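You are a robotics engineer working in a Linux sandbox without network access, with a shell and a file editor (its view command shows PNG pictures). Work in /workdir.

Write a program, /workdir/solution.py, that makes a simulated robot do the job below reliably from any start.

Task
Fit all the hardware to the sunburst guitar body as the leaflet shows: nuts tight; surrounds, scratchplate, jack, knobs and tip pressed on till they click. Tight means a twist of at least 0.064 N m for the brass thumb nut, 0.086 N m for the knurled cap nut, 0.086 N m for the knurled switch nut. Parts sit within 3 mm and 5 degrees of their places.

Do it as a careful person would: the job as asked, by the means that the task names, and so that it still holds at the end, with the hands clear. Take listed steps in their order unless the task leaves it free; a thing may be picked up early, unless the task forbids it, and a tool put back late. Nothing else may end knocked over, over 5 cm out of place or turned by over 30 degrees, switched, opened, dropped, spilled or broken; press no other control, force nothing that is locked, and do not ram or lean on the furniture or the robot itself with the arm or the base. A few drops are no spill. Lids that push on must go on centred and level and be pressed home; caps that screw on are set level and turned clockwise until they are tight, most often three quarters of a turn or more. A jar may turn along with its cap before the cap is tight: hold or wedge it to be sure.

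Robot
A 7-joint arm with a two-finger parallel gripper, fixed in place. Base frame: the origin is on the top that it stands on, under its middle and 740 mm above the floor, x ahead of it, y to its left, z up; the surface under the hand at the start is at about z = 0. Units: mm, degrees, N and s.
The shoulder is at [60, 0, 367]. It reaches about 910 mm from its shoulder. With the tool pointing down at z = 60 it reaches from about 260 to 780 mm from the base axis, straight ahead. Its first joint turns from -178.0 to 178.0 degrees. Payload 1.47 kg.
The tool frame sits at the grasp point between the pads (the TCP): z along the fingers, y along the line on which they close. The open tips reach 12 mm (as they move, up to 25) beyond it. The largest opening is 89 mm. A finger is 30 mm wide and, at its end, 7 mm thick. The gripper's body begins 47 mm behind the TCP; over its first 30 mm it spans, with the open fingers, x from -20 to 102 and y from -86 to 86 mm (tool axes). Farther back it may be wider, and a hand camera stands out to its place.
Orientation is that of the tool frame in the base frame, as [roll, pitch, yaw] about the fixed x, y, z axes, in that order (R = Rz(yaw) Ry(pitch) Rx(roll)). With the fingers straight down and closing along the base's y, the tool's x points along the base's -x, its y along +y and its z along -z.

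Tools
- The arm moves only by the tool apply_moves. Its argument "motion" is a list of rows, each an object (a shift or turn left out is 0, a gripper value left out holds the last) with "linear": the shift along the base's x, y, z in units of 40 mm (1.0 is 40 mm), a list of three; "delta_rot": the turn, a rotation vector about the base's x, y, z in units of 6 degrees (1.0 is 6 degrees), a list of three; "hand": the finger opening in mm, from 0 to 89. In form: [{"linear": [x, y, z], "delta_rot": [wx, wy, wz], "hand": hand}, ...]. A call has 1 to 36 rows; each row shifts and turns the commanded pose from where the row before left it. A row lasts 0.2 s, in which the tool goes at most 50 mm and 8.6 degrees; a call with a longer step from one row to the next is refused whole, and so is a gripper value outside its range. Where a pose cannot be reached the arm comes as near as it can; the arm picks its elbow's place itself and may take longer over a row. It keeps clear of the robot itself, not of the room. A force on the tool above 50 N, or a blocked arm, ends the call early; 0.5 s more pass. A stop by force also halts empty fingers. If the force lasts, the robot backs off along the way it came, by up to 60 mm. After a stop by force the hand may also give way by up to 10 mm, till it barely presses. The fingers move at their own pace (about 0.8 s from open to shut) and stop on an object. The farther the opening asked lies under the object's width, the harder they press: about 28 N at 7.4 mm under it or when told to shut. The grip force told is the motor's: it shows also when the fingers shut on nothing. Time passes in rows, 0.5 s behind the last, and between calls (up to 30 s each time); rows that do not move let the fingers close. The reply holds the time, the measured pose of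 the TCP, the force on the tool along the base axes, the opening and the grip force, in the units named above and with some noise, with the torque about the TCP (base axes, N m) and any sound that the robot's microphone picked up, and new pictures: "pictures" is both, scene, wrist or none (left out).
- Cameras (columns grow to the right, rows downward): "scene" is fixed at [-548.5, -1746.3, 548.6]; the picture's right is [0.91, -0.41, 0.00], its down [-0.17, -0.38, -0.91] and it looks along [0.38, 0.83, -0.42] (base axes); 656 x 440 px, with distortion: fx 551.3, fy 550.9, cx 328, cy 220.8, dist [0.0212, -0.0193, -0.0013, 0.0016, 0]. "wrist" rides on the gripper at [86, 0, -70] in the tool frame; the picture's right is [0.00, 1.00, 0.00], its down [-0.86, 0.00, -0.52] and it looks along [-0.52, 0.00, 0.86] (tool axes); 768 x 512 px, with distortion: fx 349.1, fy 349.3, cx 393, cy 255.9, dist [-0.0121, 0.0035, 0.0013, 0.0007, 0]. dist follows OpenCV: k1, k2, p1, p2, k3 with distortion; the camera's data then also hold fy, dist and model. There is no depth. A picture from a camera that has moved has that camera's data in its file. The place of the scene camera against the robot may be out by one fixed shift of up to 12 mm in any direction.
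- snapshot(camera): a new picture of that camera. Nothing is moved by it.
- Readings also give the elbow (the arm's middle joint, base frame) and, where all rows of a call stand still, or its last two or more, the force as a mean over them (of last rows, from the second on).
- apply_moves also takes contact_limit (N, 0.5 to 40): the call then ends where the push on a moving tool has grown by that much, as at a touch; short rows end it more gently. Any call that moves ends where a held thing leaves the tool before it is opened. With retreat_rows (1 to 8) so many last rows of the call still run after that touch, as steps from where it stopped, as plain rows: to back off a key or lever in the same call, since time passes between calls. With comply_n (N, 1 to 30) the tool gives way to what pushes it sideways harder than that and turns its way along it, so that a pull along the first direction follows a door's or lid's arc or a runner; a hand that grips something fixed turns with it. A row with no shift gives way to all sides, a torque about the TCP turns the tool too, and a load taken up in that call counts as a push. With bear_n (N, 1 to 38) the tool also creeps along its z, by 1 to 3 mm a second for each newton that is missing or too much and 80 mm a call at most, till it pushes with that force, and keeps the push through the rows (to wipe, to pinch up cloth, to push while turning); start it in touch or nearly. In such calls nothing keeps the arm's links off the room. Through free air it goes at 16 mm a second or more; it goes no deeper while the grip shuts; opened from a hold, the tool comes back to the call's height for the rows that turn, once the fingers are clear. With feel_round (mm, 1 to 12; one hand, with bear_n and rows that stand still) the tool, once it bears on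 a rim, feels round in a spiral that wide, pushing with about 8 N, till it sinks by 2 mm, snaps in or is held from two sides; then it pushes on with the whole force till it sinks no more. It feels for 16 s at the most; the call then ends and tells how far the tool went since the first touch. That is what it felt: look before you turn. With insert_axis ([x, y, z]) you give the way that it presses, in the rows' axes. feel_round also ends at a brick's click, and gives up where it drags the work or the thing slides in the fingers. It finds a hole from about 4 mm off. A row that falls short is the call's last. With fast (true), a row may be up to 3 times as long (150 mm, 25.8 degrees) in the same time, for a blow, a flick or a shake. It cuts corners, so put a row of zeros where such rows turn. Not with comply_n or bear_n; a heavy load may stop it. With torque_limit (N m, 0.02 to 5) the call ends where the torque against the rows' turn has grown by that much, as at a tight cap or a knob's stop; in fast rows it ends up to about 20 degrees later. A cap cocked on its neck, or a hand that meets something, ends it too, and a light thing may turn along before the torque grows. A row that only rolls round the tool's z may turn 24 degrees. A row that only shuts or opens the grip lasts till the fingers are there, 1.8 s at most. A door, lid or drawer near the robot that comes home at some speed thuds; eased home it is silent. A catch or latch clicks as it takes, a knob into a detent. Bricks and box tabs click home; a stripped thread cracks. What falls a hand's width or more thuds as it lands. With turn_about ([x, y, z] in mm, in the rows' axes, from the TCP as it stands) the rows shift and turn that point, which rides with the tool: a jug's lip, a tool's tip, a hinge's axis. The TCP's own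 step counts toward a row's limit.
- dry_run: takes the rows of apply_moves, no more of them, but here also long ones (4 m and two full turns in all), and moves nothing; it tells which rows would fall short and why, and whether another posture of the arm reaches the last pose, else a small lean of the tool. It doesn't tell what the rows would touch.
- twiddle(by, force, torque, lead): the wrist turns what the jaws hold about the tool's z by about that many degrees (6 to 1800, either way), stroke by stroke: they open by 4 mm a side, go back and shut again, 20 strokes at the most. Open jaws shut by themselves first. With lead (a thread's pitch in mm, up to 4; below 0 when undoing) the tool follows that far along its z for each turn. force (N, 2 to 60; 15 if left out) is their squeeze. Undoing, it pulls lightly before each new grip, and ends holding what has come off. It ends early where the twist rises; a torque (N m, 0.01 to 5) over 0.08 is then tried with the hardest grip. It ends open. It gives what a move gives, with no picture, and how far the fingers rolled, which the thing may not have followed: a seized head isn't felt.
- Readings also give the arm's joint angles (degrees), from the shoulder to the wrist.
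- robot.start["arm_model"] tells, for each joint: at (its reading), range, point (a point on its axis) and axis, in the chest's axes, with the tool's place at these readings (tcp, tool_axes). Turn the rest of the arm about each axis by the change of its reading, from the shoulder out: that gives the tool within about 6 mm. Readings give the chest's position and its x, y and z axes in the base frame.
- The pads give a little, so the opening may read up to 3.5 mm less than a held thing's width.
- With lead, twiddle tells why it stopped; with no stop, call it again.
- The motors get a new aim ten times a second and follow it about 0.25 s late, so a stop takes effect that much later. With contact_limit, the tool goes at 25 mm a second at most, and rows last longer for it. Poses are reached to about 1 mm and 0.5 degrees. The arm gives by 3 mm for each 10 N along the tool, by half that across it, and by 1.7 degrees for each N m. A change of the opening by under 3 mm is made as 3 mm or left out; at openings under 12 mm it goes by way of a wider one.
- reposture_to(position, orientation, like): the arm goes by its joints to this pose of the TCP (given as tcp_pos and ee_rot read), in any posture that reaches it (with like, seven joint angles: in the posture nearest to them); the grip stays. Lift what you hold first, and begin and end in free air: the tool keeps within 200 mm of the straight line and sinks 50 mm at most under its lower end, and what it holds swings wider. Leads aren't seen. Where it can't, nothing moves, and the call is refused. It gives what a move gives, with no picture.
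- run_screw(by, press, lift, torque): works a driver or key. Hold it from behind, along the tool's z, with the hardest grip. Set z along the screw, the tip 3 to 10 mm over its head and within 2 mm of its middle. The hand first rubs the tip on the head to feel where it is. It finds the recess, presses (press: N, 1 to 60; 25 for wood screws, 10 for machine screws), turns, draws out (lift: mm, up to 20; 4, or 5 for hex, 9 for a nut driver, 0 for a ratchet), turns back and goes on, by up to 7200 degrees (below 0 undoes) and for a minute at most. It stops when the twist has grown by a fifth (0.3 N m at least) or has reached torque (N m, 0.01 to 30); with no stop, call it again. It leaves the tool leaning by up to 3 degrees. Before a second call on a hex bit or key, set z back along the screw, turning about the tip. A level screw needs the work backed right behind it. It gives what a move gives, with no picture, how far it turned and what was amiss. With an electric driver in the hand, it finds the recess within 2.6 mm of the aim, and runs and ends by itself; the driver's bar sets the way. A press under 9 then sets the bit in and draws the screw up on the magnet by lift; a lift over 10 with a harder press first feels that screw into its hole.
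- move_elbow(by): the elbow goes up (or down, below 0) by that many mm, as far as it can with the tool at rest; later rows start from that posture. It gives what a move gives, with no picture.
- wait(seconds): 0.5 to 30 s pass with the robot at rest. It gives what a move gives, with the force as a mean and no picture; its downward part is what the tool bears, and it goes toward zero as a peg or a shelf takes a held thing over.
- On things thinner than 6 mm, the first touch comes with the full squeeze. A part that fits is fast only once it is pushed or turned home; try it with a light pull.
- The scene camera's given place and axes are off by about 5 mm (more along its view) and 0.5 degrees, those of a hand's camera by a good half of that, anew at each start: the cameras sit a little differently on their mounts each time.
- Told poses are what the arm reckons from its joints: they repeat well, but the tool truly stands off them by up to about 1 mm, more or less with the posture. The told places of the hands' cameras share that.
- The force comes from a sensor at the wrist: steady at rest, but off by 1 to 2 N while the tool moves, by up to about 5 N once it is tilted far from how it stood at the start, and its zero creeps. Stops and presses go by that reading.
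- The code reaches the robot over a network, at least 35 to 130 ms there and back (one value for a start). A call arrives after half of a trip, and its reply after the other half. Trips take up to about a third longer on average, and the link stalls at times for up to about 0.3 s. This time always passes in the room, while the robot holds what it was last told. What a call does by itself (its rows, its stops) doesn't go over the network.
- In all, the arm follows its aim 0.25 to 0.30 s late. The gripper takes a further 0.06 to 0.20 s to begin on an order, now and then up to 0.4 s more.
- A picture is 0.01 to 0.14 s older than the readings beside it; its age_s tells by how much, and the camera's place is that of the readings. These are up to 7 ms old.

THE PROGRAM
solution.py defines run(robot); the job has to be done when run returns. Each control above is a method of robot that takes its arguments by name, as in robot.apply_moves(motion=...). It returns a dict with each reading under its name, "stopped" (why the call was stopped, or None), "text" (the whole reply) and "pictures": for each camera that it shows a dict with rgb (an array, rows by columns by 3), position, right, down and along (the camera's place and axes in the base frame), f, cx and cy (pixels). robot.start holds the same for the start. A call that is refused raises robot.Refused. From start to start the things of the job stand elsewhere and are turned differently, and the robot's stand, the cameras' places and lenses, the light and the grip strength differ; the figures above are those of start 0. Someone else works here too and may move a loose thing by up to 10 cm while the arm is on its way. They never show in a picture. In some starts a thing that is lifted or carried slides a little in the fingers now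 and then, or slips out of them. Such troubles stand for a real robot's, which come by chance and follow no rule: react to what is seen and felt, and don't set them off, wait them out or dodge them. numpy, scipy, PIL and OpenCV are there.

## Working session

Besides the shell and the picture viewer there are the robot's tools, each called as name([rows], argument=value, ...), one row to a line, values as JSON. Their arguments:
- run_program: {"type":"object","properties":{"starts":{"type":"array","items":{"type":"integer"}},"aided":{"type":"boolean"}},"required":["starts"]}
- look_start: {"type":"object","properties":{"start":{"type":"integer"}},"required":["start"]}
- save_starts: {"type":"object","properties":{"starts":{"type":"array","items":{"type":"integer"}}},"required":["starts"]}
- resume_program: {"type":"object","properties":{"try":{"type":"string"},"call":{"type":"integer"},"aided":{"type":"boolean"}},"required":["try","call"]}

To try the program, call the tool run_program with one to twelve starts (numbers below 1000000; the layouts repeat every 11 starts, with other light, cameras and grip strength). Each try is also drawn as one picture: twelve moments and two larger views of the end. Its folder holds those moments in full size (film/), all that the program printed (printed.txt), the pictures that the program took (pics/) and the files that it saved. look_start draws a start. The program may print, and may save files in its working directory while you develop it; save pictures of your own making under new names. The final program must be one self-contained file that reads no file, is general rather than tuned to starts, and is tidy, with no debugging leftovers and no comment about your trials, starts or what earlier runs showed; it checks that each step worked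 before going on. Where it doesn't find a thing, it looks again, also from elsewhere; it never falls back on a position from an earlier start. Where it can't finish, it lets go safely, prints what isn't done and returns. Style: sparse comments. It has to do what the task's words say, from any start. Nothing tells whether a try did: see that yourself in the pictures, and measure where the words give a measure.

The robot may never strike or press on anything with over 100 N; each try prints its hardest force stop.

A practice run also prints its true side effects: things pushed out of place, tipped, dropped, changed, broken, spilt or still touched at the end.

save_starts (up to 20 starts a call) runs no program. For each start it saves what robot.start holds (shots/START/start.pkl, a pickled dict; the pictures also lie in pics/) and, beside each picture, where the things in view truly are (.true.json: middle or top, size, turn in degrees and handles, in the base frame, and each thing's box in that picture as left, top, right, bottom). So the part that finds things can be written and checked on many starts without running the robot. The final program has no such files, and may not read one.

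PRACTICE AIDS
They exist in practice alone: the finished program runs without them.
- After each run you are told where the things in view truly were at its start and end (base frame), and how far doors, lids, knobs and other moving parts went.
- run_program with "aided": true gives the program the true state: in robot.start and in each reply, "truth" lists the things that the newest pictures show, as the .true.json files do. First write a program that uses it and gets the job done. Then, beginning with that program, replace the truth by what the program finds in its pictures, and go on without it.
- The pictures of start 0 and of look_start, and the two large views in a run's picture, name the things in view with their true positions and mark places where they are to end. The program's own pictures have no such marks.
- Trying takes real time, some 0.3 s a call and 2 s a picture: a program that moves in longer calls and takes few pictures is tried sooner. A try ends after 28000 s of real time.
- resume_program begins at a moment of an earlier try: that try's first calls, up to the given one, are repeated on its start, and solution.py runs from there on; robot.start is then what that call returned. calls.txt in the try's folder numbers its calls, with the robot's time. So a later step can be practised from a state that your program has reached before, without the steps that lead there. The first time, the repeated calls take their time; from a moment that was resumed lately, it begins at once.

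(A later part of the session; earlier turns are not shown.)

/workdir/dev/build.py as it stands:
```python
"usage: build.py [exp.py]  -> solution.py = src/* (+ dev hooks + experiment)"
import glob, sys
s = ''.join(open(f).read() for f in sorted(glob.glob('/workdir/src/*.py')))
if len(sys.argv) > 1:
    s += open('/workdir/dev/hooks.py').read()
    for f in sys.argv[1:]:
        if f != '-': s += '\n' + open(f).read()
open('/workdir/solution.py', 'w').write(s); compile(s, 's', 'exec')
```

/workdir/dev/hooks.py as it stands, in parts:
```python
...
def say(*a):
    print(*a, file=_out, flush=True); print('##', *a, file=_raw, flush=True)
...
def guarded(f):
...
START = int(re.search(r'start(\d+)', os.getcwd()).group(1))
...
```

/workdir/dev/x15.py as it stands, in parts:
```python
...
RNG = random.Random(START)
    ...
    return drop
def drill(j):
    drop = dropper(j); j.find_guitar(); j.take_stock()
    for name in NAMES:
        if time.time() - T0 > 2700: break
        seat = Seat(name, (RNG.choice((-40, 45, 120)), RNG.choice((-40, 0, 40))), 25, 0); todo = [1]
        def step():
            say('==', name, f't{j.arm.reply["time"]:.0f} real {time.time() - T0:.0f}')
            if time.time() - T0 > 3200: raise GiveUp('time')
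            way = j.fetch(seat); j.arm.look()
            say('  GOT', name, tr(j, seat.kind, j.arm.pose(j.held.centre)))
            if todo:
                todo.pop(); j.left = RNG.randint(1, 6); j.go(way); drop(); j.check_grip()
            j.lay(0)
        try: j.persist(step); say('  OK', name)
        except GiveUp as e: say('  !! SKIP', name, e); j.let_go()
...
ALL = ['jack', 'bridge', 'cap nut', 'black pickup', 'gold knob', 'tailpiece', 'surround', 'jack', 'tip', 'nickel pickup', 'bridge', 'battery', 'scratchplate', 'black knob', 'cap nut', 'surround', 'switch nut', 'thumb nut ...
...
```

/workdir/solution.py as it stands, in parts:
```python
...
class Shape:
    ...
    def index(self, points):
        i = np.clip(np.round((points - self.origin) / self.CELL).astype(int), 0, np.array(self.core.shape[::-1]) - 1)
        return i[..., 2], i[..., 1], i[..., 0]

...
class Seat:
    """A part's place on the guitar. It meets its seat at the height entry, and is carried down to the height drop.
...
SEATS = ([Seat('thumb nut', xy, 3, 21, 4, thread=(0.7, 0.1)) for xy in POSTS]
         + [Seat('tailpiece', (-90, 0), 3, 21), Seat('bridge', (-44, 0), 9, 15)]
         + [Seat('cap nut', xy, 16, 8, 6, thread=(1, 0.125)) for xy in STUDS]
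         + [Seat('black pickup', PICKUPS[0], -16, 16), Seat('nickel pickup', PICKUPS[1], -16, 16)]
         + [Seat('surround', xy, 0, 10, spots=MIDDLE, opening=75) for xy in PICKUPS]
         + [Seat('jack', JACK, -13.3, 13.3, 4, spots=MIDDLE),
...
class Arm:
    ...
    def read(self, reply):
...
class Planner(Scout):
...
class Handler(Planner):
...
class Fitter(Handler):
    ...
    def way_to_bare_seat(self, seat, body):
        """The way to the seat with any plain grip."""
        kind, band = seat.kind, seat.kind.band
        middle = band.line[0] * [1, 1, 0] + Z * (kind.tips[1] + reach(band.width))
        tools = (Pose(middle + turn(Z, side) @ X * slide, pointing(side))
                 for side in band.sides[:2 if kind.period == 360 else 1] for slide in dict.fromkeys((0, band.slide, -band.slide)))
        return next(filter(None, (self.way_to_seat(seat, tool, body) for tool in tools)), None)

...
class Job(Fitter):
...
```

```bash
cd /workdir; python3 - <<'E'
s=open('dev/x15.py').read()
s=s.replace("""        seat = Seat(name, (RNG.choice((-40, 45, 120)), RNG.choice((-40, 0, 40))), 25, 0); todo = [1]
""","""        seats = [s for s in SEATS if s.kind.name == name] + [Seat(name, xy, 25, 0) for xy in ((45, 0), (120, 0), (120, 40), (-140, 0))]
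        seat = next((s for s in seats if j.way_to_bare_seat(s, j.body)), None); todo = [1]; FORCE[:] = [RNG.choice((0, 0, 1, 1, 2))]
        if not seat: continue
""")
s=s.replace("def drill(j):","""FORCE = [0]
_plan, _shift = Planner.plan_shift, Handler.shift
def plan_shift(j, part, makeshift=False):
    return None if part.kind.upright in j.fallen and FORCE[0] > makeshift else _plan(j, part, makeshift)
def shift(j, *parts):
    forced = FORCE[0] * (parts[0].kind.upright in j.fallen)
    if forced: say('  FORCED', ('', 'pinch', 'push')[forced]); parts = parts[:1]
    try: return _shift(j, *parts)
    finally:
        if forced: FORCE[0] = 0
Planner.plan_shift, Handler.shift = plan_shift, shift
def drill(j):""")
s=s[:s.index("ALL = [")]+"""ALL = ['jack', 'scratchplate', 'bridge', 'cap nut', 'black pickup', 'gold knob', 'tailpiece', 'scratchplate', 'surround', 'thumb nut', 'tip', 'nickel pickup', 'bridge', 'battery', 'scratchplate', 'black knob', 'cap nut', 'surround', 'switch nut', 'thumb nut', 'washer', 'tailpiece']
k = 2 * (START % 11); NAMES = ALL[k:] + ALL[:k]
if START == 63: Job.work = flips; SEATS[:] = [SEATS[0], SEATS[1]]
else: Job.work = drill
run = guarded(run)
"""
s=s.replace("> 2700","> 2300").replace("> 3200","> 2800").replace("< 2700","< 2300")
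open('dev/x15.py','w').write(s)
E
grep -n "START" dev/hooks.py | head; OMP_NUM_THREADS=1 python3 dev/t_travel.py 3 | cut -c1-400; python3 dev/build.py dev/x15.py; python3 -m pyflakes solution.py 2>/dev/null | head
```

```text
138:START = int(re.search(r'start(\d+)', os.getcwd()).group(1))
3 31s nickel pickup t0 0>0 | DRAG nickel pickup -90 | surround~36 | DRAG jack -0 | DRAG battery -160 | DRAG gold knob -30 | gold knob t20 -11>-30 | seat black knob~85 | press~92 | seat black knob~108 | press~110 | tip t87 52>-25
```

run_program(starts=[62,63,64,65,66,67,68,69,70,71,72,73], aided=true)

```text
start 62: the program did not end by itself; ended at 1222 s after 593 calls; force stops 1, the hardest at 50 N; side effects: none; picture: runs/037_start62/film.png
truly, at the start (base frame, mm): guitar bridge middle [205.0, -82.0, 7.0], turned -87.0 degrees; guitar tailpiece middle [618.0, -120.0, 7.0], turned 53.0 degrees; blue block battery middle [405.0, -93.0, 9.0], turned -104.0 degrees; black switch washer middle [313.0, -254.0, 18.0], turned -90.0 degrees; knurled cap nut middle [294.0, -206.0, 16.0], turned -74.0 degrees; cream pickup surround middle [336.0, 613.0, 4.0], turned -57.0 degrees; cream scratchplate middle [462.0, -241.0, 7.0], turned -112.0 degrees; amber switch tip middle [482.0, -76.0, 6.0], turned 67.0 degrees; gold volume knob middle [239.0, -60.0, 12.0], turned -175.0 degrees; gold volume knob middle [354.0, -241.0, 21.0], turned 133.0 degrees; black tone knob middle [160.0, -230.0, 8.0], turned -156.0 degrees; black tone knob middle [311.0, -99.0, 8.0], turned 91.0 degrees; round jack cup middle [458.0, -259.0, 24.0], turned 54.0 degrees; guitar body leaflet middle [596.0, 160.0, 133.0], turned -90.0 degrees; grey stock carton middle [595.0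, -311.0, 17.0], turned -92.0 degrees; yellow stock carton middle [659.0, -311.0, 20.0], turned -87.0 degrees
truly, at the end (base frame, mm): guitar bridge middle [205.0, -82.0, 7.0], turned -87.0 degrees; guitar tailpiece middle [618.0, -120.0, 7.0], turned 53.0 degrees; blue block battery middle [405.0, -93.0, 9.0], turned -104.0 degrees; black switch washer middle [313.0, -254.0, 18.0], turned -90.0 degrees; brass thumb nut middle [209.0, -174.0, 13.0], turned -121.0 degrees; knurled cap nut middle [352.0, -160.0, 16.0], turned -76.0 degrees; brass thumb nut middle [212.0, -236.0, 13.0], turned -87.0 degrees; knurled cap nut middle [294.0, -206.0, 16.0], turned -74.0 degrees; cream pickup surround middle [336.0, 613.0, 4.0], turned -57.0 degrees; cream scratchplate middle [5.0, -302.0, 7.0], turned 170.0 degrees; knurled switch nut middle [279.0, -146.0, 14.0], turned -83.0 degrees; amber switch tip middle [482.0, -76.0, 6.0], turned 67.0 degrees; gold volume knob middle [239.0, -60.0, 12.0], turned -175.0 degrees; gold volume knob middle [354.0, -241.0, 21.0], turned 133.0 degrees; black tone knob middle [160.0, -230.0, 8.0], turned -156.0 degrees; black tone knob middle [311.0, -99.0, 8.0], turned 91.0 degrees

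start 63: the program ran to its end; ended at 1829 s after 600 calls; force stops 0; side effects: none; picture: runs/037_start63/film.png
truly, at the start (base frame, mm): guitar bridge middle [310.0, 128.0, 7.0], turned 142.0 degrees; guitar tailpiece middle [375.0, 141.0, 7.0], turned 137.0 degrees; blue block battery middle [578.0, 331.0, 9.0], turned -144.0 degrees; black switch washer middle [436.0, 6.0, 18.0], turned -45.0 degrees; brass thumb nut middle [337.0, -40.0, 16.0], turned -37.0 degrees; knurled cap nut middle [363.0, 28.0, 16.0], turned -39.0 degrees; brass thumb nut middle [316.0, 6.0, 13.0], turned -36.0 degrees; knurled cap nut middle [389.0, -20.0, 19.0], turned -50.0 degrees; cream scratchplate middle [559.0, 114.0, 7.0], turned 51.0 degrees; knurled switch nut middle [363.0, 80.0, 21.0], turned -45.0 degrees; amber switch tip middle [409.0, 83.0, 16.0], turned -65.0 degrees; gold volume knob middle [563.0, 181.0, 8.0], turned -73.0 degrees; gold volume knob middle [462.0, -20.0, 8.0], turned -156.0 degrees; black tone knob middle [556.0, 41.0, 8.0], turned 161.0 degrees; round jack cup middle [453.0, 229.0, 11.0], turned 177.0 degrees; sunburst guitar body middle [159.0, 314.0, 36.0], turned -45.0 degrees
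truly, at the end (base frame, mm): guitar bridge middle [310.0, 128.0, 7.0], turned 142.0 degrees; guitar tailpiece middle [375.0, 141.0, 7.0], turned 137.0 degrees; blue block battery middle [578.0, 331.0, 9.0], turned -144.0 degrees; black switch washer middle [436.0, 6.0, 18.0], turned -45.0 degrees; brass thumb nut middle [148.0, 377.0, 51.0], turned -180.0 degrees; knurled cap nut middle [363.0, 28.0, 16.0], turned -39.0 degrees; knurled cap nut middle [389.0, -20.0, 19.0], turned -50.0 degrees; cream scratchplate middle [559.0, 114.0, 7.0], turned 51.0 degrees; knurled switch nut middle [363.0, 80.0, 21.0], turned -45.0 degrees; gold volume knob middle [563.0, 181.0, 8.0], turned -73.0 degrees; gold volume knob middle [462.0, -20.0, 8.0], turned -156.0 degrees; black tone knob middle [556.0, 41.0, 8.0], turned 161.0 degrees; round jack cup middle [453.0, 229.0, 11.0], turned 177.0 degrees; sunburst guitar body middle [159.0, 314.0, 36.0], turned -45.0 degrees; guitar body leaflet middle [343.0, 499.0, 133.0], turned -45.0 degrees
Not fitted: thumb nut.

start 64: the program ran to its end; ended at 1530 s after 601 calls; force stops 0; side effects: none; picture: runs/037_start64/film.png
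truly, at the start (base frame, mm): guitar bridge middle [543.0, 265.0, 7.0], turned 151.0 degrees; guitar tailpiece middle [290.0, 110.0, 7.0], turned -45.0 degrees; nickel humbucker middle [1.0, 538.0, 13.0], turned -72.0 degrees; black humbucker middle [-208.0, 345.0, 13.0], turned 74.0 degrees; blue block battery middle [406.0, 196.0, 9.0], turned 64.0 degrees; black switch washer middle [401.0, -29.0, 18.0], turned -45.0 degrees; cream scratchplate middle [484.0, 107.0, 7.0], turned -60.0 degrees; amber switch tip middle [520.0, 80.0, 19.0], turned 90.0 degrees; gold volume knob middle [446.0, 128.0, 12.0], turned -92.0 degrees; gold volume knob middle [289.0, 66.0, 8.0], turned -159.0 degrees; black tone knob middle [351.0, -2.0, 21.0], turned -154.0 degrees; black tone knob middle [592.0, 247.0, 8.0], turned -98.0 degrees; purple plug middle [505.0, -98.0, 10.0], turned 162.0 degrees; black plug middle [537.0, -131.0, 10.0], turned 168.0 degrees; white plug middle [570.0, -164.0, 10.0], turned 175.0 degrees; black lead middle [457.0, -164.0, 6.0]
truly, at the end (base frame, mm): guitar bridge middle [543.0, 265.0, 7.0], turned 151.0 degrees; guitar tailpiece middle [290.0, 110.0, 7.0], turned -45.0 degrees; nickel humbucker middle [1.0, 538.0, 13.0], turned -72.0 degrees; black humbucker middle [-208.0, 345.0, 13.0], turned 74.0 degrees; blue block battery middle [406.0, 196.0, 9.0], turned 64.0 degrees; black switch washer middle [418.0, -11.0, 11.0], turned -57.0 degrees; knurled cap nut middle [306.0, 15.0, 16.0], turned -35.0 degrees; brass thumb nut middle [297.0, -79.0, 16.0], turned -50.0 degrees; knurled cap nut middle [272.0, -23.0, 16.0], turned -42.0 degrees; cream scratchplate middle [484.0, 107.0, 7.0], turned -60.0 degrees; amber switch tip middle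 [520.0, 80.0, 19.0], turned 90.0 degrees; gold volume knob middle [449.0, 128.0, 12.0], turned -81.0 degrees; gold volume knob middle [289.0, 66.0, 8.0], turned -159.0 degrees; black tone knob middle [351.0, -2.0, 21.0], turned -154.0 degrees; round jack cup middle [268.0, -115.0, 11.0], turned 150.0 degrees; sunburst guitar body middle [124.0, 278.0, 36.0], turned -45.0 degrees
Not fitted: thumb nut, thumb nut, tailpiece, bridge, cap nut, cap nut, black pickup, nickel pickup, surround, surround, jack, battery, scratchplate, washer, switch nut, gold knob, gold knob, black knob, black knob, tip.

start 65: the program ran to its end; ended at 1710 s after 696 calls; force stops 0; side effects: none; picture: runs/037_start65/film.png
truly, at the start (base frame, mm): guitar bridge middle [521.0, 278.0, 7.0], turned 3.0 degrees; guitar tailpiece middle [258.0, 133.0, 7.0], turned -39.0 degrees; nickel humbucker middle [-214.0, 531.0, 13.0], turned -42.0 degrees; black humbucker middle [-191.0, 232.0, 13.0], turned 64.0 degrees; blue block battery middle [342.0, 198.0, 9.0], turned 46.0 degrees; black switch washer middle [366.0, 6.0, 18.0], turned -45.0 degrees; cream pickup surround middle [6.0, 678.0, 4.0], turned -40.0 degrees; cream scratchplate middle [429.0, 158.0, 7.0], turned -48.0 degrees; knurled switch nut middle [334.0, 97.0, 14.0], turned -75.0 degrees; amber switch tip middle [394.0, 5.0, 19.0], turned 2.0 degrees; gold volume knob middle [486.0, 7.0, 8.0], turned -135.0 degrees; black tone knob middle [472.0, 72.0, 8.0], turned -90.0 degrees; black tone knob middle [439.0, 238.0, 8.0], turned -1.0 degrees; round jack cup middle [508.0, 103.0, 11.0], turned -119.0 degrees; purple plug middle [469.0, -63.0, 10.0], turned 162.0 degrees; black plug middle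 [502.0, -95.0, 10.0], turned 168.0 degrees
truly, at the end (base frame, mm): guitar bridge middle [521.0, 278.0, 7.0], turned 3.0 degrees; guitar tailpiece middle [267.0, 162.0, 7.0], turned -51.0 degrees; nickel humbucker middle [-214.0, 531.0, 13.0], turned -42.0 degrees; black humbucker middle [-191.0, 232.0, 13.0], turned 64.0 degrees; blue block battery middle [342.0, 198.0, 9.0], turned 46.0 degrees; cream pickup surround middle [-151.0, 620.0, 4.0], turned -118.0 degrees; cream pickup surround middle [6.0, 678.0, 4.0], turned -40.0 degrees; cream scratchplate middle [429.0, 158.0, 7.0], turned -48.0 degrees; gold volume knob middle [237.0, -217.0, 12.0], turned 127.0 degrees; gold volume knob middle [486.0, 7.0, 8.0], turned -135.0 degrees; black tone knob middle [472.0, 72.0, 8.0], turned -90.0 degrees; black tone knob middle [439.0, 239.0, 8.0], turned -1.0 degrees; sunburst guitar body middle [89.0, 314.0, 36.0], turned -45.0 degrees
Not fitted: thumb nut, thumb nut, tailpiece, bridge, cap nut, cap nut, black pickup, nickel pickup, surround, surround, jack, battery, scratchplate, washer, switch nut, gold knob, gold knob, black knob, black knob, tip.

start 66: the program ran to its end; ended at 972 s after 358 calls; force stops 0; side effects: none; picture: runs/037_start66/film.png
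truly, at the start (base frame, mm): guitar bridge middle [36.0, -245.0, 7.0], turned 120.0 degrees; guitar tailpiece middle [370.0, -140.0, 7.0], turned -91.0 degrees; blue block battery middle [528.0, -243.0, 9.0], turned 82.0 degrees; black switch washer middle [313.0, -304.0, 18.0], turned -90.0 degrees; brass thumb nut middle [283.0, -239.0, 13.0], turned -81.0 degrees; knurled cap nut middle [261.0, -200.0, 23.0], turned -90.0 degrees; brass thumb nut middle [210.0, -280.0, 13.0], turned -93.0 degrees; knurled cap nut middle [246.0, -272.0, 16.0], turned -85.0 degrees; cream pickup surround middle [470.0, 500.0, 4.0], turned 28.0 degrees; cream scratchplate middle [451.0, -272.0, 7.0], turned 104.0 degrees; knurled switch nut middle [330.0, -199.0, 17.0], turned -86.0 degrees; amber switch tip middle [524.0, -305.0, 6.0], turned -138.0 degrees; gold volume knob middle [459.0, -293.0, 21.0], turned 173.0 degrees; gold volume knob middle [265.0, -151.0, 8.0], turned 129.0 degrees; black tone knob middle [552.0, -139.0, 8.0], turned -115.0 degrees; black tone knob middle [157.0, -250.0, 8.0], turned 125.0 degrees
truly, at the end (base frame, mm): guitar bridge middle [36.0, -245.0, 7.0], turned 120.0 degrees; guitar tailpiece middle [370.0, -140.0, 7.0], turned -91.0 degrees; blue block battery middle [528.0, -243.0, 9.0], turned 82.0 degrees; black switch washer middle [313.0, -304.0, 18.0], turned -90.0 degrees; brass thumb nut middle [283.0, -239.0, 13.0], turned -81.0 degrees; knurled cap nut middle [260.0, -199.0, 23.0], turned -97.0 degrees; brass thumb nut middle [210.0, -280.0, 13.0], turned -93.0 degrees; knurled cap nut middle [246.0, -272.0, 16.0], turned -85.0 degrees; cream pickup surround middle [470.0, 500.0, 4.0], turned 28.0 degrees; cream scratchplate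 middle [451.0, -272.0, 7.0], turned 104.0 degrees; knurled switch nut middle [330.0, -199.0, 17.0], turned -86.0 degrees; gold volume knob middle [459.0, -293.0, 21.0], turned 173.0 degrees; gold volume knob middle [265.0, -151.0, 8.0], turned 129.0 degrees; black tone knob middle [552.0, -139.0, 8.0], turned -115.0 degrees; black tone knob middle [157.0, -250.0, 8.0], turned 125.0 degrees; round jack cup middle [224.0, -261.0, 20.0], turned -4.0 degrees
Not fitted: thumb nut, thumb nut, tailpiece, bridge, cap nut, cap nut, black pickup, nickel pickup, surround, surround, jack, battery, scratchplate, washer, switch nut, gold knob, gold knob, black knob, black knob, tip.

start 67: the program ran to its end; ended at 743 s after 298 calls; force stops 0; side effects: none; picture: runs/037_start67/film.png
truly, at the start (base frame, mm): guitar bridge middle [205.0, -130.0, 7.0], turned -88.0 degrees; guitar tailpiece middle [360.0, -165.0, 7.0], turned 89.0 degrees; nickel humbucker middle [220.0, 552.0, 13.0], turned 169.0 degrees; black humbucker middle [276.0, 443.0, 13.0], turned 175.0 degrees; blue block battery middle [405.0, -396.0, 9.0], turned -112.0 degrees; cream pickup surround middle [505.0, 427.0, 4.0], turned -58.0 degrees; cream scratchplate middle [518.0, -228.0, 7.0], turned 132.0 degrees; amber switch tip middle [409.0, -116.0, 6.0], turned -67.0 degrees; gold volume knob middle [336.0, -387.0, 8.0], turned -106.0 degrees; gold volume knob middle [266.0, -178.0, 18.0], turned 87.0 degrees; black tone knob middle [368.0, -219.0, 8.0], turned -25.0 degrees; black tone knob middle [427.0, -328.0, 8.0], turned -58.0 degrees; round jack cup middle [396.0, -267.0, 11.0], turned -20.0 degrees; guitar body leaflet middle [546.0, 110.0, 133.0], turned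 -90.0 degrees; sunburst guitar body middle [285.0, 109.0, 36.0], turned -90.0 degrees
truly, at the end (base frame, mm): guitar bridge middle [16.0, -313.0, 7.0], turned 82.0 degrees; guitar tailpiece middle [360.0, -165.0, 7.0], turned 89.0 degrees; nickel humbucker middle [220.0, 552.0, 13.0], turned 169.0 degrees; black humbucker middle [276.0, 443.0, 13.0], turned 175.0 degrees; blue block battery middle [405.0, -396.0, 9.0], turned -112.0 degrees; brass thumb nut middle [175.0, -232.0, 13.0], turned -100.0 degrees; brass thumb nut middle [151.0, -290.0, 13.0], turned -103.0 degrees; knurled cap nut middle [36.0, -392.0, 6.0], turned 41.0 degrees; cream pickup surround middle [505.0, 427.0, 4.0], turned -58.0 degrees; cream scratchplate middle [518.0, -228.0, 7.0], turned 132.0 degrees; gold volume knob middle [336.0, -387.0, 8.0], turned -106.0 degrees; gold volume knob middle [266.0, -178.0, 18.0], turned 87.0 degrees; black tone knob middle [368.0, -219.0, 8.0], turned -25.0 degrees; black tone knob middle [427.0, -328.0, 8.0], turned -58.0 degrees; round jack cup middle [396.0, -267.0, 11.0], turned -20.0 degrees; purple plug middle [126.0, -426.0, 10.0], turned 63.0 degrees
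Not fitted: thumb nut, thumb nut, tailpiece, bridge, cap nut, cap nut, black pickup, nickel pickup, surround, surround, jack, battery, scratchplate, washer, switch nut, gold knob, gold knob, black knob, black knob, tip.

start 68: the program ran to its end; ended at 1734 s after 707 calls; force stops 0; side effects: none; picture: runs/037_start68/film.png
truly, at the start (base frame, mm): guitar bridge middle [580.0, -50.0, 7.0], turned -49.0 degrees; guitar tailpiece middle [367.0, 14.0, 7.0], turned -90.0 degrees; black humbucker middle [274.0, 681.0, 13.0], turned 120.0 degrees; blue block battery middle [496.0, 9.0, 9.0], turned 6.0 degrees; black switch washer middle [313.0, -154.0, 18.0], turned -90.0 degrees; knurled cap nut middle [253.0, -87.0, 16.0], turned -106.0 degrees; brass thumb nut middle [199.0, -135.0, 13.0], turned -87.0 degrees; knurled cap nut middle [257.0, -127.0, 16.0], turned -97.0 degrees; cream scratchplate middle [470.0, -168.0, 7.0], turned 138.0 degrees; knurled switch nut middle [300.0, -68.0, 14.0], turned -94.0 degrees; amber switch tip middle [144.0, -127.0, 6.0], turned -165.0 degrees; gold volume knob middle [528.0, -62.0, 8.0], turned 23.0 degrees; gold volume knob middle [369.0, -241.0, 8.0], turned 86.0 degrees; black tone knob middle [489.0, -125.0, 8.0], turned 26.0 degrees; black tone knob middle [344.0, -94.0, 18.0], turned 94.0 degrees; round jack cup middle [276.0, -9.0, 11.0], turned -56.0 degrees
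truly, at the end (base frame, mm): guitar bridge middle [580.0, -50.0, 7.0], turned -49.0 degrees; blue block battery middle [496.0, 9.0, 9.0], turned 6.0 degrees; black switch washer middle [313.0, -154.0, 18.0], turned -90.0 degrees; brass thumb nut middle [207.0, -84.0, 13.0], turned -85.0 degrees; knurled cap nut middle [253.0, -87.0, 16.0], turned -106.0 degrees; brass thumb nut middle [199.0, -135.0, 13.0], turned -87.0 degrees; knurled cap nut middle [257.0, -127.0, 16.0], turned -97.0 degrees; cream scratchplate middle [518.0, -126.0, 7.0], turned 111.0 degrees; knurled switch nut middle [300.0, -68.0, 14.0], turned -94.0 degrees; amber switch tip middle [144.0, -127.0, 6.0], turned -165.0 degrees; gold volume knob middle [369.0, -241.0, 8.0], turned 86.0 degrees; black tone knob middle [466.0, -204.0, 8.0], turned 66.0 degrees; black tone knob middle [344.0, -94.0, 18.0], turned 94.0 degrees; round jack cup middle [276.0, -9.0, 11.0], turned -56.0 degrees; grey stock carton middle [595.0, -211.0, 17.0], turned -92.0 degrees; yellow stock carton middle [659.0, -211.0, 20.0], turned -87.0 degrees
Not fitted: thumb nut, thumb nut, tailpiece, bridge, cap nut, cap nut, black pickup, nickel pickup, surround, surround, jack, battery, scratchplate, washer, switch nut, gold knob, gold knob, black knob, black knob, tip.

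start 69: the program ran to its end; ended at 1492 s after 558 calls; force stops 0; side effects: none; picture: runs/037_start69/film.png
truly, at the start (base frame, mm): guitar bridge middle [230.0, -130.0, 7.0], turned 68.0 degrees; guitar tailpiece middle [320.0, 128.0, 7.0], turned -45.0 degrees; blue block battery middle [484.0, 258.0, 9.0], turned 116.0 degrees; black switch washer middle [401.0, -29.0, 18.0], turned -45.0 degrees; brass thumb nut middle [304.0, -74.0, 13.0], turned -40.0 degrees; knurled cap nut middle [292.0, -13.0, 16.0], turned -52.0 degrees; brass thumb nut middle [340.0, -89.0, 13.0], turned -41.0 degrees; knurled cap nut middle [354.0, -42.0, 16.0], turned -62.0 degrees; cream scratchplate middle [527.0, 75.0, 7.0], turned 167.0 degrees; knurled switch nut middle [327.0, 65.0, 14.0], turned -45.0 degrees; amber switch tip middle [471.0, 196.0, 6.0], turned 65.0 degrees; gold volume knob middle [481.0, 143.0, 8.0], turned -28.0 degrees; gold volume knob middle [239.0, -38.0, 21.0], turned 45.0 degrees; black tone knob middle [427.0, -68.0, 8.0], turned 138.0 degrees; black tone knob middle [351.0, 23.0, 18.0], turned -160.0 degrees; round jack cup middle [369.0, 103.0, 21.0], turned 17.0 degrees
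truly, at the end (base frame, mm): guitar bridge middle [230.0, -130.0, 7.0], turned 68.0 degrees; guitar tailpiece middle [276.0, 148.0, 10.0], turned -43.0 degrees; blue block battery middle [484.0, 258.0, 9.0], turned 116.0 degrees; black switch washer middle [401.0, -29.0, 18.0], turned -45.0 degrees; brass thumb nut middle [304.0, -74.0, 13.0], turned -40.0 degrees; knurled cap nut middle [292.0, -13.0, 16.0], turned -52.0 degrees; brass thumb nut middle [340.0, -89.0, 13.0], turned -41.0 degrees; knurled cap nut middle [354.0, -42.0, 16.0], turned -62.0 degrees; cream scratchplate middle [527.0, 75.0, 7.0], turned 167.0 degrees; knurled switch nut middle [327.0, 65.0, 14.0], turned -45.0 degrees; amber switch tip middle [471.0, 196.0, 6.0], turned 65.0 degrees; gold volume knob middle [481.0, 143.0, 8.0], turned -28.0 degrees; gold volume knob middle [239.0, -38.0, 21.0], turned 45.0 degrees; black tone knob middle [427.0, -68.0, 8.0], turned 138.0 degrees; black tone knob middle [351.0, 23.0, 18.0], turned -160.0 degrees; round jack cup middle [369.0, 103.0, 21.0], turned 17.0 degrees
Not fitted: thumb nut, thumb nut, tailpiece, bridge, cap nut, cap nut, black pickup, nickel pickup, surround, surround, jack, battery, scratchplate, washer, switch nut, gold knob, gold knob, black knob, black knob, tip.

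start 70: the program ran to its end; ended at 1210 s after 562 calls; force stops 0; side effects: none; picture: runs/037_start70/film.png
truly, at the start (base frame, mm): guitar bridge middle [326.0, -164.0, 7.0], turned -136.0 degrees; guitar tailpiece middle [318.0, 125.0, 7.0], turned -42.0 degrees; nickel humbucker middle [36.0, 680.0, 13.0], turned -13.0 degrees; blue block battery middle [474.0, 257.0, 9.0], turned -136.0 degrees; black switch washer middle [413.0, -12.0, 15.0], turned -42.0 degrees; brass thumb nut middle [307.0, -60.0, 13.0], turned -22.0 degrees; knurled cap nut middle [378.0, 16.0, 16.0], turned -21.0 degrees; brass thumb nut middle [354.0, -82.0, 13.0], turned -53.0 degrees; knurled cap nut middle [339.0, -18.0, 16.0], turned -24.0 degrees; cream scratchplate middle [505.0, 156.0, 7.0], turned -155.0 degrees; knurled switch nut middle [366.0, 65.0, 14.0], turned -59.0 degrees; amber switch tip middle [498.0, 141.0, 19.0], turned 60.0 degrees; gold volume knob middle [512.0, 270.0, 8.0], turned -169.0 degrees; gold volume knob middle [450.0, -32.0, 8.0], turned -9.0 degrees; black tone knob middle [476.0, 116.0, 21.0], turned -101.0 degrees; black tone knob middle [257.0, 62.0, 8.0], turned 142.0 degrees
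truly, at the end (base frame, mm): guitar bridge middle [324.0, -166.0, 7.0], turned -133.0 degrees; guitar tailpiece middle [318.0, 125.0, 7.0], turned -42.0 degrees; nickel humbucker middle [16.0, 630.0, 13.0], turned -58.0 degrees; black humbucker middle [-171.0, 473.0, 13.0], turned -115.0 degrees; blue block battery middle [474.0, 257.0, 9.0], turned -136.0 degrees; knurled cap nut middle [378.0, 16.0, 16.0], turned -21.0 degrees; brass thumb nut middle [541.0, -12.0, 3.0], turned -23.0 degrees; knurled cap nut middle [339.0, -18.0, 16.0], turned -24.0 degrees; cream pickup surround middle [216.0, -280.0, 4.0], turned -61.0 degrees; cream pickup surround middle [-29.0, 543.0, 4.0], turned -134.0 degrees; cream scratchplate middle [505.0, 156.0, 7.0], turned -155.0 degrees; amber switch tip middle [542.0, 73.0, 9.0], turned 95.0 degrees; gold volume knob middle [512.0, 270.0, 8.0], turned -169.0 degrees; gold volume knob middle [450.0, -32.0, 8.0], turned -9.0 degrees; black tone knob middle [497.0, 72.0, 8.0], turned 144.0 degrees; black tone knob middle [257.0, 62.0, 8.0], turned 142.0 degrees
Not fitted: thumb nut, thumb nut, tailpiece, bridge, cap nut, cap nut, black pickup, nickel pickup, surround, surround, jack, battery, scratchplate, washer, switch nut, gold knob, gold knob, black knob, black knob, tip.

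start 71: the program ran to its end; ended at 1938 s after 818 calls; force stops 0; side effects: none; picture: runs/037_start71/film.png
truly, at the start (base frame, mm): guitar bridge middle [269.0, 80.0, 7.0], turned 143.0 degrees; guitar tailpiece middle [550.0, 295.0, 7.0], turned 4.0 degrees; black humbucker middle [-275.0, 478.0, 13.0], turned 128.0 degrees; blue block battery middle [500.0, 242.0, 9.0], turned 133.0 degrees; black switch washer middle [458.0, 31.0, 15.0], turned -43.0 degrees; brass thumb nut middle [341.0, 52.0, 13.0], turned -46.0 degrees; knurled cap nut middle [348.0, 2.0, 19.0], turned -67.0 degrees; brass thumb nut middle [378.0, -61.0, 13.0], turned -47.0 degrees; knurled cap nut middle [400.0, -30.0, 23.0], turned -45.0 degrees; cream scratchplate middle [539.0, 107.0, 7.0], turned -48.0 degrees; knurled switch nut middle [417.0, 72.0, 14.0], turned -40.0 degrees; amber switch tip middle [493.0, 200.0, 6.0], turned -72.0 degrees; gold volume knob middle [305.0, -78.0, 8.0], turned -18.0 degrees; gold volume knob middle [367.0, 104.0, 18.0], turned -63.0 degrees; black tone knob middle [461.0, 113.0, 12.0], turned 133.0 degrees; black tone knob middle [291.0, -132.0, 8.0], turned 29.0 degrees
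truly, at the end (base frame, mm): guitar bridge middle [331.0, -165.0, 7.0], turned 15.0 degrees; guitar tailpiece middle [550.0, 295.0, 7.0], turned 4.0 degrees; black humbucker middle [-275.0, 478.0, 13.0], turned 128.0 degrees; blue block battery middle [500.0, 242.0, 9.0], turned 133.0 degrees; black switch washer middle [458.0, 31.0, 15.0], turned -43.0 degrees; knurled cap nut middle [348.0, 2.0, 19.0], turned -67.0 degrees; brass thumb nut middle [378.0, -61.0, 13.0], turned -47.0 degrees; knurled cap nut middle [400.0, -30.0, 23.0], turned -45.0 degrees; cream scratchplate middle [539.0, 107.0, 7.0], turned -48.0 degrees; knurled switch nut middle [417.0, 72.0, 14.0], turned -40.0 degrees; amber switch tip middle [238.0, -231.0, 9.0], turned -3.0 degrees; gold volume knob middle [305.0, -78.0, 8.0], turned -18.0 degrees; gold volume knob middle [386.0, 96.0, 18.0], turned -89.0 degrees; black tone knob middle [461.0, 113.0, 12.0], turned 133.0 degrees; black tone knob middle [281.0, -273.0, 8.0], turned 98.0 degrees; round jack cup middle [566.0, 163.0, 11.0], turned 167.0 degrees
Not fitted: thumb nut, thumb nut, tailpiece, bridge, cap nut, cap nut, black pickup, nickel pickup, surround, surround, jack, battery, scratchplate, washer, switch nut, gold knob, gold knob, black knob, black knob, tip.

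start 72: the program ran to its end; ended at 1934 s after 634 calls; force stops 0; side effects: none; picture: runs/037_start72/film.png
truly, at the start (base frame, mm): guitar bridge middle [241.0, 60.0, 7.0], turned -51.0 degrees; guitar tailpiece middle [441.0, 231.0, 7.0], turned 151.0 degrees; nickel humbucker middle [-56.0, 652.0, 13.0], turned -145.0 degrees; black humbucker middle [87.0, 680.0, 13.0], turned -90.0 degrees; blue block battery middle [498.0, 184.0, 9.0], turned -51.0 degrees; black switch washer middle [436.0, 6.0, 18.0], turned -45.0 degrees; brass thumb nut middle [300.0, -10.0, 13.0], turned -24.0 degrees; knurled cap nut middle [348.0, 1.0, 19.0], turned -61.0 degrees; brass thumb nut middle [402.0, 56.0, 17.0], turned -13.0 degrees; knurled cap nut middle [383.0, -15.0, 16.0], turned -43.0 degrees; cream scratchplate middle [607.0, 93.0, 7.0], turned 128.0 degrees; knurled switch nut middle [363.0, 80.0, 21.0], turned -45.0 degrees; amber switch tip middle [534.0, 161.0, 6.0], turned -38.0 degrees; gold volume knob middle [335.0, 115.0, 8.0], turned 147.0 degrees; gold volume knob middle [399.0, 117.0, 25.0], turned 40.0 degrees; black tone knob middle [555.0, 88.0, 8.0], turned -126.0 degrees
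truly, at the end (base frame, mm): guitar bridge middle [435.0, 63.0, 17.0], turned -79.0 degrees; guitar tailpiece middle [249.0, -219.0, 7.0], turned -49.0 degrees; nickel humbucker middle [-56.0, 652.0, 13.0], turned -145.0 degrees; black humbucker middle [87.0, 680.0, 13.0], turned -90.0 degrees; blue block battery middle [498.0, 184.0, 9.0], turned -51.0 degrees; black switch washer middle [436.0, 6.0, 18.0], turned -45.0 degrees; brass thumb nut middle [300.0, -10.0, 13.0], turned -24.0 degrees; knurled cap nut middle [348.0, 1.0, 19.0], turned -61.0 degrees; brass thumb nut middle [405.0, 96.0, 13.0], turned 2.0 degrees; knurled cap nut middle [383.0, -15.0, 16.0], turned -43.0 degrees; cream pickup surround middle [-205.0, 341.0, 4.0], turned -155.0 degrees; cream scratchplate middle [607.0, 93.0, 7.0], turned 128.0 degrees; knurled switch nut middle [363.0, 80.0, 21.0], turned -45.0 degrees; amber switch tip middle [534.0, 161.0, 6.0], turned -38.0 degrees; gold volume knob middle [335.0, 115.0, 8.0], turned 147.0 degrees; gold volume knob middle [399.0, 119.0, 25.0], turned 41.0 degrees
Not fitted: thumb nut, thumb nut, tailpiece, bridge, cap nut, cap nut, black pickup, nickel pickup, surround, surround, jack, battery, scratchplate, washer, switch nut, gold knob, gold knob, black knob, black knob, tip.

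start 73: the program ran to its end; ended at 1288 s after 631 calls; force stops 0; side effects: none; picture: runs/037_start73/film.png
truly, at the start (base frame, mm): guitar bridge middle [205.0, -82.0, 7.0], turned -87.0 degrees; guitar tailpiece middle [618.0, -120.0, 7.0], turned 53.0 degrees; blue block battery middle [405.0, -93.0, 9.0], turned -104.0 degrees; black switch washer middle [313.0, -254.0, 18.0], turned -90.0 degrees; brass thumb nut middle [209.0, -174.0, 13.0], turned -121.0 degrees; knurled cap nut middle [352.0, -160.0, 16.0], turned -76.0 degrees; brass thumb nut middle [212.0, -236.0, 13.0], turned -87.0 degrees; knurled cap nut middle [294.0, -206.0, 16.0], turned -74.0 degrees; cream scratchplate middle [462.0, -241.0, 7.0], turned -112.0 degrees; knurled switch nut middle [279.0, -146.0, 14.0], turned -83.0 degrees; amber switch tip middle [482.0, -76.0, 6.0], turned 67.0 degrees; gold volume knob middle [239.0, -60.0, 12.0], turned -175.0 degrees; gold volume knob middle [354.0, -241.0, 21.0], turned 133.0 degrees; black tone knob middle [160.0, -230.0, 8.0], turned -156.0 degrees; black tone knob middle [311.0, -99.0, 8.0], turned 91.0 degrees; round jack cup middle [458.0, -259.0, 24.0], turned 54.0 degrees
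truly, at the end (base frame, mm): guitar bridge middle [205.0, -82.0, 7.0], turned -87.0 degrees; guitar tailpiece middle [618.0, -120.0, 7.0], turned 53.0 degrees; blue block battery middle [401.0, -93.0, 9.0], turned -111.0 degrees; black switch washer middle [525.0, -203.0, 1.0], turned 140.0 degrees; brass thumb nut middle [395.0, -136.0, 9.0], turned 109.0 degrees; knurled cap nut middle [352.0, -160.0, 16.0], turned -76.0 degrees; brass thumb nut middle [145.0, -283.0, 3.0], turned 35.0 degrees; cream pickup surround middle [5.0, 518.0, 4.0], turned -84.0 degrees; cream scratchplate middle [45.0, -303.0, 7.0], turned -2.0 degrees; knurled switch nut middle [425.0, -344.0, 4.0], turned -2.0 degrees; amber switch tip middle [482.0, -76.0, 6.0], turned 67.0 degrees; gold volume knob middle [239.0, -60.0, 12.0], turned -175.0 degrees; gold volume knob middle [354.0, -241.0, 21.0], turned 133.0 degrees; black tone knob middle [335.0, -32.0, 15.0], turned -75.0 degrees; black tone knob middle [466.0, -264.0, 8.0], turned -136.0 degrees; round jack cup middle [506.0, -343.0, 11.0], turned 136.0 degrees
Not fitted: thumb nut, thumb nut, tailpiece, bridge, cap nut, cap nut, black pickup, nickel pickup, surround, surround, jack, battery, scratchplate, washer, switch nut, gold knob, gold knob, black knob, black knob, tip.
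```

```bash
cd /workdir
cp -r src dev/src_037; for s in 62 63 64 65 66 67; do echo "=== $s"; grep '^==\|!!\|GONE\|FORCED\|nudge\|OK\|Error\|real time\|SPOIL\|reject' runs/037_start$s/out.txt | cut -c1-110 | sed 's/^  //; s/ real [0-9]*//' | tr '\n' ';' | cut -c1-1500; echo; done
```

```text
=== 62
== scratchplate t125;== scratchplate t269;FORCED push;nudge scratchplate 1 at [388.   99.4   6.3];== scratchplate t336;!! take t439 v75: the fingers missed the scratchplate;== scratchplate t450;!! take t492 v83: the fingers missed the scratchplate;== scratchplate t503;!! take t544 v91: the fingers missed the scratchplate;== scratchplate t555;!! take t645 v105: the fingers missed the scratchplate;== scratchplate t655;inspect v112 scratchplate GONE;!! take t933 v146: the fingers missed the scratchplate;== scratchplate t944;inspect v153 scratchplate GONE;inspect v162 scratchplate GONE;inspect v167 scratchplate GONE;inspect v195 scratchplate GONE;inspect v198 scratchplate GONE;

=== 63
SPOIL thumb nut;== thumb nut;!! reject t743 v56: the thumb nut does not take the thread;== thumb nut;!! take t787 v62: the fingers met something above the thumb nut;== thumb nut;!! take t835 v68: the fingers met something above the thumb nut;== thumb nut;!! take t882 v74: the fingers met something above the thumb nut;== thumb nut;!! take t929 v80: the fingers met something above the thumb nut;== thumb nut;inspect v85 thumb nut GONE;!! reject t1383 v95: the thumb nut does not take the thread;== thumb nut;!! take t1428 v101: the fingers met something above the thumb nut;== thumb nut;inspect v106 thumb nut GONE;inspect v113 thumb nut GONE;real time 2470;

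=== 64
== switch nut t126;== switch nut t213;FORCED pinch;OK switch nut;== thumb nut t312;== thumb nut t376;FORCED pinch;OK thumb nut;== washer t484;== washer t542;inspect v87 washer GONE;inspect v92 washer GONE;inspect v119 washer GONE;inspect v124 washer GONE;inspect v129 washer GONE;inspect v138 washer GONE;inspect v143 washer GONE;inspect v148 washer GONE;inspect v168 washer GONE;inspect v173 washer GONE;inspect v178 washer GONE;!! take t1511 v199: the fingers missed the washer;== washer t1521;!! SKIP washer time;real time 3314;

=== 65
== washer t117;== washer t210;FORCED pinch;nudge washer 0 at [201.   14.3   4.2];== washer t257;nudge washer 0 at [201.1  14.2   4.2];== washer t458;nudge washer 0 at [200.8  14.4   4.2];== washer t499;nudge washer 0 at [201.   14.1   4.2];== washer t539;nudge washer 0 at [200.9  14.5   4.2];== washer t580;nudge washer 0 at [200.9  14.3   4.2];== washer t621;nudge washer 0 at [201.   14.5   4.2];== washer t662;nudge washer 0 at [200.9  14.3   4.2];== washer t703;nudge washer 0 at [201.   14.2   4.2];!! SKIP washer the fingers have no room at the washer;== tailpiece t720;== tailpiece t796;!! lay t840 v109: there is no room for the tailpiece;!! SKIP tailpiece there is no room for the tailpiece;!! lay t840 v109: there is no room for the tailpiece;== jack t848;== jack t910;inspect v146 jack GONE;inspect v151 jack GONE;inspect v214 jack GONE;inspect v219 jack GONE;!! SKIP jack the jack is not to be seen;real time 3669;

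=== 66
== jack t130;== jack t222;inspect v50 jack GONE;inspect v78 jack GONE;inspect v102 jack GONE;inspect v107 jack GONE;inspect v125 jack GONE;!! SKIP jack the jack is not to be seen;real time 3060;

=== 67
== bridge t141;== bridge t272;OK bridge;== cap nut t324;== cap nut t388;FORCED pinch;nudge cap nut 0 at [207.3 -64.4   8.9];== cap nut t466;OK cap nut;real time 2675;
```

```bash
cd /workdir; for s in 68 69 70 71 72 73; do echo "=== $s"; grep '^==\|!!\|GONE\|FORCED\|nudge\|OK\|Error\|real time\|SPOIL\|reject' runs/037_start$s/out.txt | cut -c1-110 | sed 's/^  //; s/ real [0-9]*//' | tr '\n' ';' | cut -c1-1500; echo; done; tail -5 runs/037_start62/printed.txt; tail -12 runs/037_start62/raw.txt | cut -c1-250
```

```text
=== 68
== black pickup t122;== black pickup t231;FORCED pinch;OK black pickup;== gold knob t335;== gold knob t408;OK gold knob;== tailpiece t491;== tailpiece t558;FORCED pinch;!! take t603 v84: the fingers missed the tailpiece;== tailpiece t614;OK tailpiece;== scratchplate t719;== scratchplate t785;FORCED pinch;nudge scratchplate 1 at [402.6 191.6   6.4];== scratchplate t857;nudge scratchplate 2 at [399.7 191.    6.4];== scratchplate t1004;nudge scratchplate 3 at [399.8 189.7   6.4];== scratchplate t1088;nudge scratchplate 4 at [399.8 189.6   6.4];== scratchplate t1171;nudge scratchplate 5 at [399.8 189.7   6.4];== scratchplate t1255;nudge scratchplate 6 at [399.8 187.9   6.4];== scratchplate t1340;nudge scratchplate 7 at [400.  186.    6.4];== scratchplate t1500;nudge scratchplate 8 at [397.  184.7   6.4];== scratchplate t1628;nudge scratchplate 9 at [396.1 184.3   6.4];!! SKIP scratchplate the fingers have no room at the scratchplate;real time 2800;

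=== 69
== tailpiece t130;== tailpiece t222;!! take t264 v46: the fingers met something above the tailpiece;== tailpiece t273;!! take t311 v52: the fingers met something above the tailpiece;== tailpiece t320;!! take t358 v58: the fingers met something above the tailpiece;== tailpiece t367;!! take t406 v64: the fingers met something above the tailpiece;== tailpiece t416;inspect v69 tailpiece GONE;!! take t499 v77: the fingers met something above the tailpiece;== tailpiece t508;inspect v82 tailpiece GONE;inspect v89 tailpiece GONE;inspect v94 tailpiece GONE;inspect v121 tailpiece GONE;inspect v126 tailpiece GONE;nudge tailpiece 1 at [167.4 150.7  10.3];== tailpiece t959;inspect v144 tailpiece GONE;inspect v149 tailpiece GONE;inspect v176 tailpiece GONE;inspect v181 tailpiece GONE;nudge tailpiece 2 at [168.4 150.7  10.3];== tailpiece t1467;!! SKIP tailpiece time;real time 2983;

=== 70
== surround t134;== surround t242;!! lay t328 v49: the part has left the fingers;== surround t361;OK surround;== thumb nut t402;== thumb nut t464;OK thumb nut;== tip t517;== tip t650;OK tip;== nickel pickup t876;== nickel pickup t943;inspect v126 nickel pickup GONE;inspect v131 nickel pickup GONE;!! lay t1190 v160: there is no room for the nickel pickup;!! SKIP nickel pickup there is no room for the nickel pickup;!! lay t1190 v160: there is no room for the nickel pickup;real time 2502;

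=== 71
== tip t130;== tip t387;FORCED pinch;OK tip;== nickel pickup t579;== nickel pickup t648;OK nickel pickup;== bridge t718;== bridge t794;FORCED push;nudge bridge 1 at [256.1 -49.4   6.4];== bridge t875;nudge bridge 2 at [ 453.  -330.8    6.8];== bridge t1088;nudge bridge 3 at [ 449.6 -299.2    6.8];== bridge t1168;nudge bridge 4 at [ 416.4 -298.2    6.8];== bridge t1319;nudge bridge 5 at [ 436.  -289.     6.8];== bridge t1468;nudge bridge 6 at [ 446.6 -280.6    6.8];== bridge t1596;nudge bridge 7 at [ 445.  -247.5    6.8];== bridge t1706;nudge bridge 8 at [ 454.6 -238.9    6.8];== bridge t1922;!! SKIP bridge time;real time 3027;

=== 72
== bridge t136;== bridge t279;inspect v56 thumb nut GONE;== bridge t340;!! take t410 v64: the fingers missed the bridge;== bridge t419;!! take t482 v72: the fingers missed the bridge;== bridge t492;!! take t553 v80: the fingers missed the bridge;== bridge t562;!! take t624 v88: the fingers missed the bridge;== bridge t632;!! take t693 v96: the fingers missed the bridge;== bridge t702;inspect v103 bridge GONE;inspect v112 bridge GONE;inspect v126 bridge GONE;inspect v135 bridge GONE;inspect v140 bridge GONE;inspect v167 bridge GONE;inspect v172 bridge GONE;inspect v177 bridge GONE;inspect v186 bridge GONE;inspect v191 bridge GONE;inspect v196 bridge GONE;!! take t1918 v217: the fingers missed the bridge;== bridge t1928;!! SKIP bridge time;real time 3759;

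=== 73
== scratchplate t115;== scratchplate t261;OK scratchplate;== black knob t311;== black knob t372;OK black knob;== cap nut t449;== cap nut t511;OK cap nut;== surround t713;== surround t782;OK surround;== switch nut t896;== switch nut t957;OK switch nut;== thumb nut t1029;== thumb nut t1093;OK thumb nut;== washer t1156;== washer t1218;OK washer;real time 2383;

##   inspect v195 scratchplate GONE
##   add_missing scratchplate[ 73. 142.  23.]m0.9
585 t1209 apply 1  89.0  -> [140.8  51.4  90.4] [179.8  18.8 165.5] F [0.2 0.8 0.3] Mz -0.04 w 88.8  [ -24   -4   18  164  -72    2 -100]
586 t1212 repos 0    -> [134.6 114.  335.4] [179.9   0.    4.8] F [0.  0.4 0.2] Mz 0.0 w 88.8  [  4 -17   1 126   0  71   0]
587 t1214 repos 0    -> [110.5 162.6 127.3] [179.7  -1.2 -62. ] F [0.2 0.4 0.3] Mz 0.0 w 88.8  [  9   9  -1 134  -2  36  71]
588 t1215 apply 1   {'pictures': 'wrist'} -> [110.4 162.7 127.7] [179.8  -1.3 -61.9] F [0.1 0.4 0.4] Mz 0.0 w 88.8  [  9   9  -1 134  -2  36  71]
589 t1216 repos 0    -> [171.2 132.3 168.2] [179.9  -1.2 -62. ] F [0.2 0.5 0.3] Mz 0.0 w 88.8  [  5  -2  -5 140  -2  42  63]
590 t1218 repos 0    -> [ 68.6 158.6 132.6] [179.7 -11.1  13. ] F [0.2 0.4 0. ] Mz -0.02 w 88.8  [ 10   4   3 144  -1  21   1]
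591 t1219 apply 1   {'pictures': 'wrist'} -> [ 69.  158.9 133. ] [179.8 -11.2  12.8] F [0.2 0.5 0.2] Mz -0.03 w 88.8  [ 10   4   3 144  -1  21   1]
592 t1221 repos 0    -> [ 31.5 155.3 127.3] [-179.8   -1.3   73. ] F [0.1 0.7 0.1] Mz 0.0 w 88.8  [ 16  10   2 133   2  36 -57]
593 t1222 apply 1   {'pictures': 'wrist'} -> [ 31.6 155.2 127.6] [-179.8   -1.3   72.9] F [0.1 0.5 0. ] Mz 0.0 w 88.8  [ 16  10   2 133   2  36 -57]
##   inspect v198 scratchplate GONE
```

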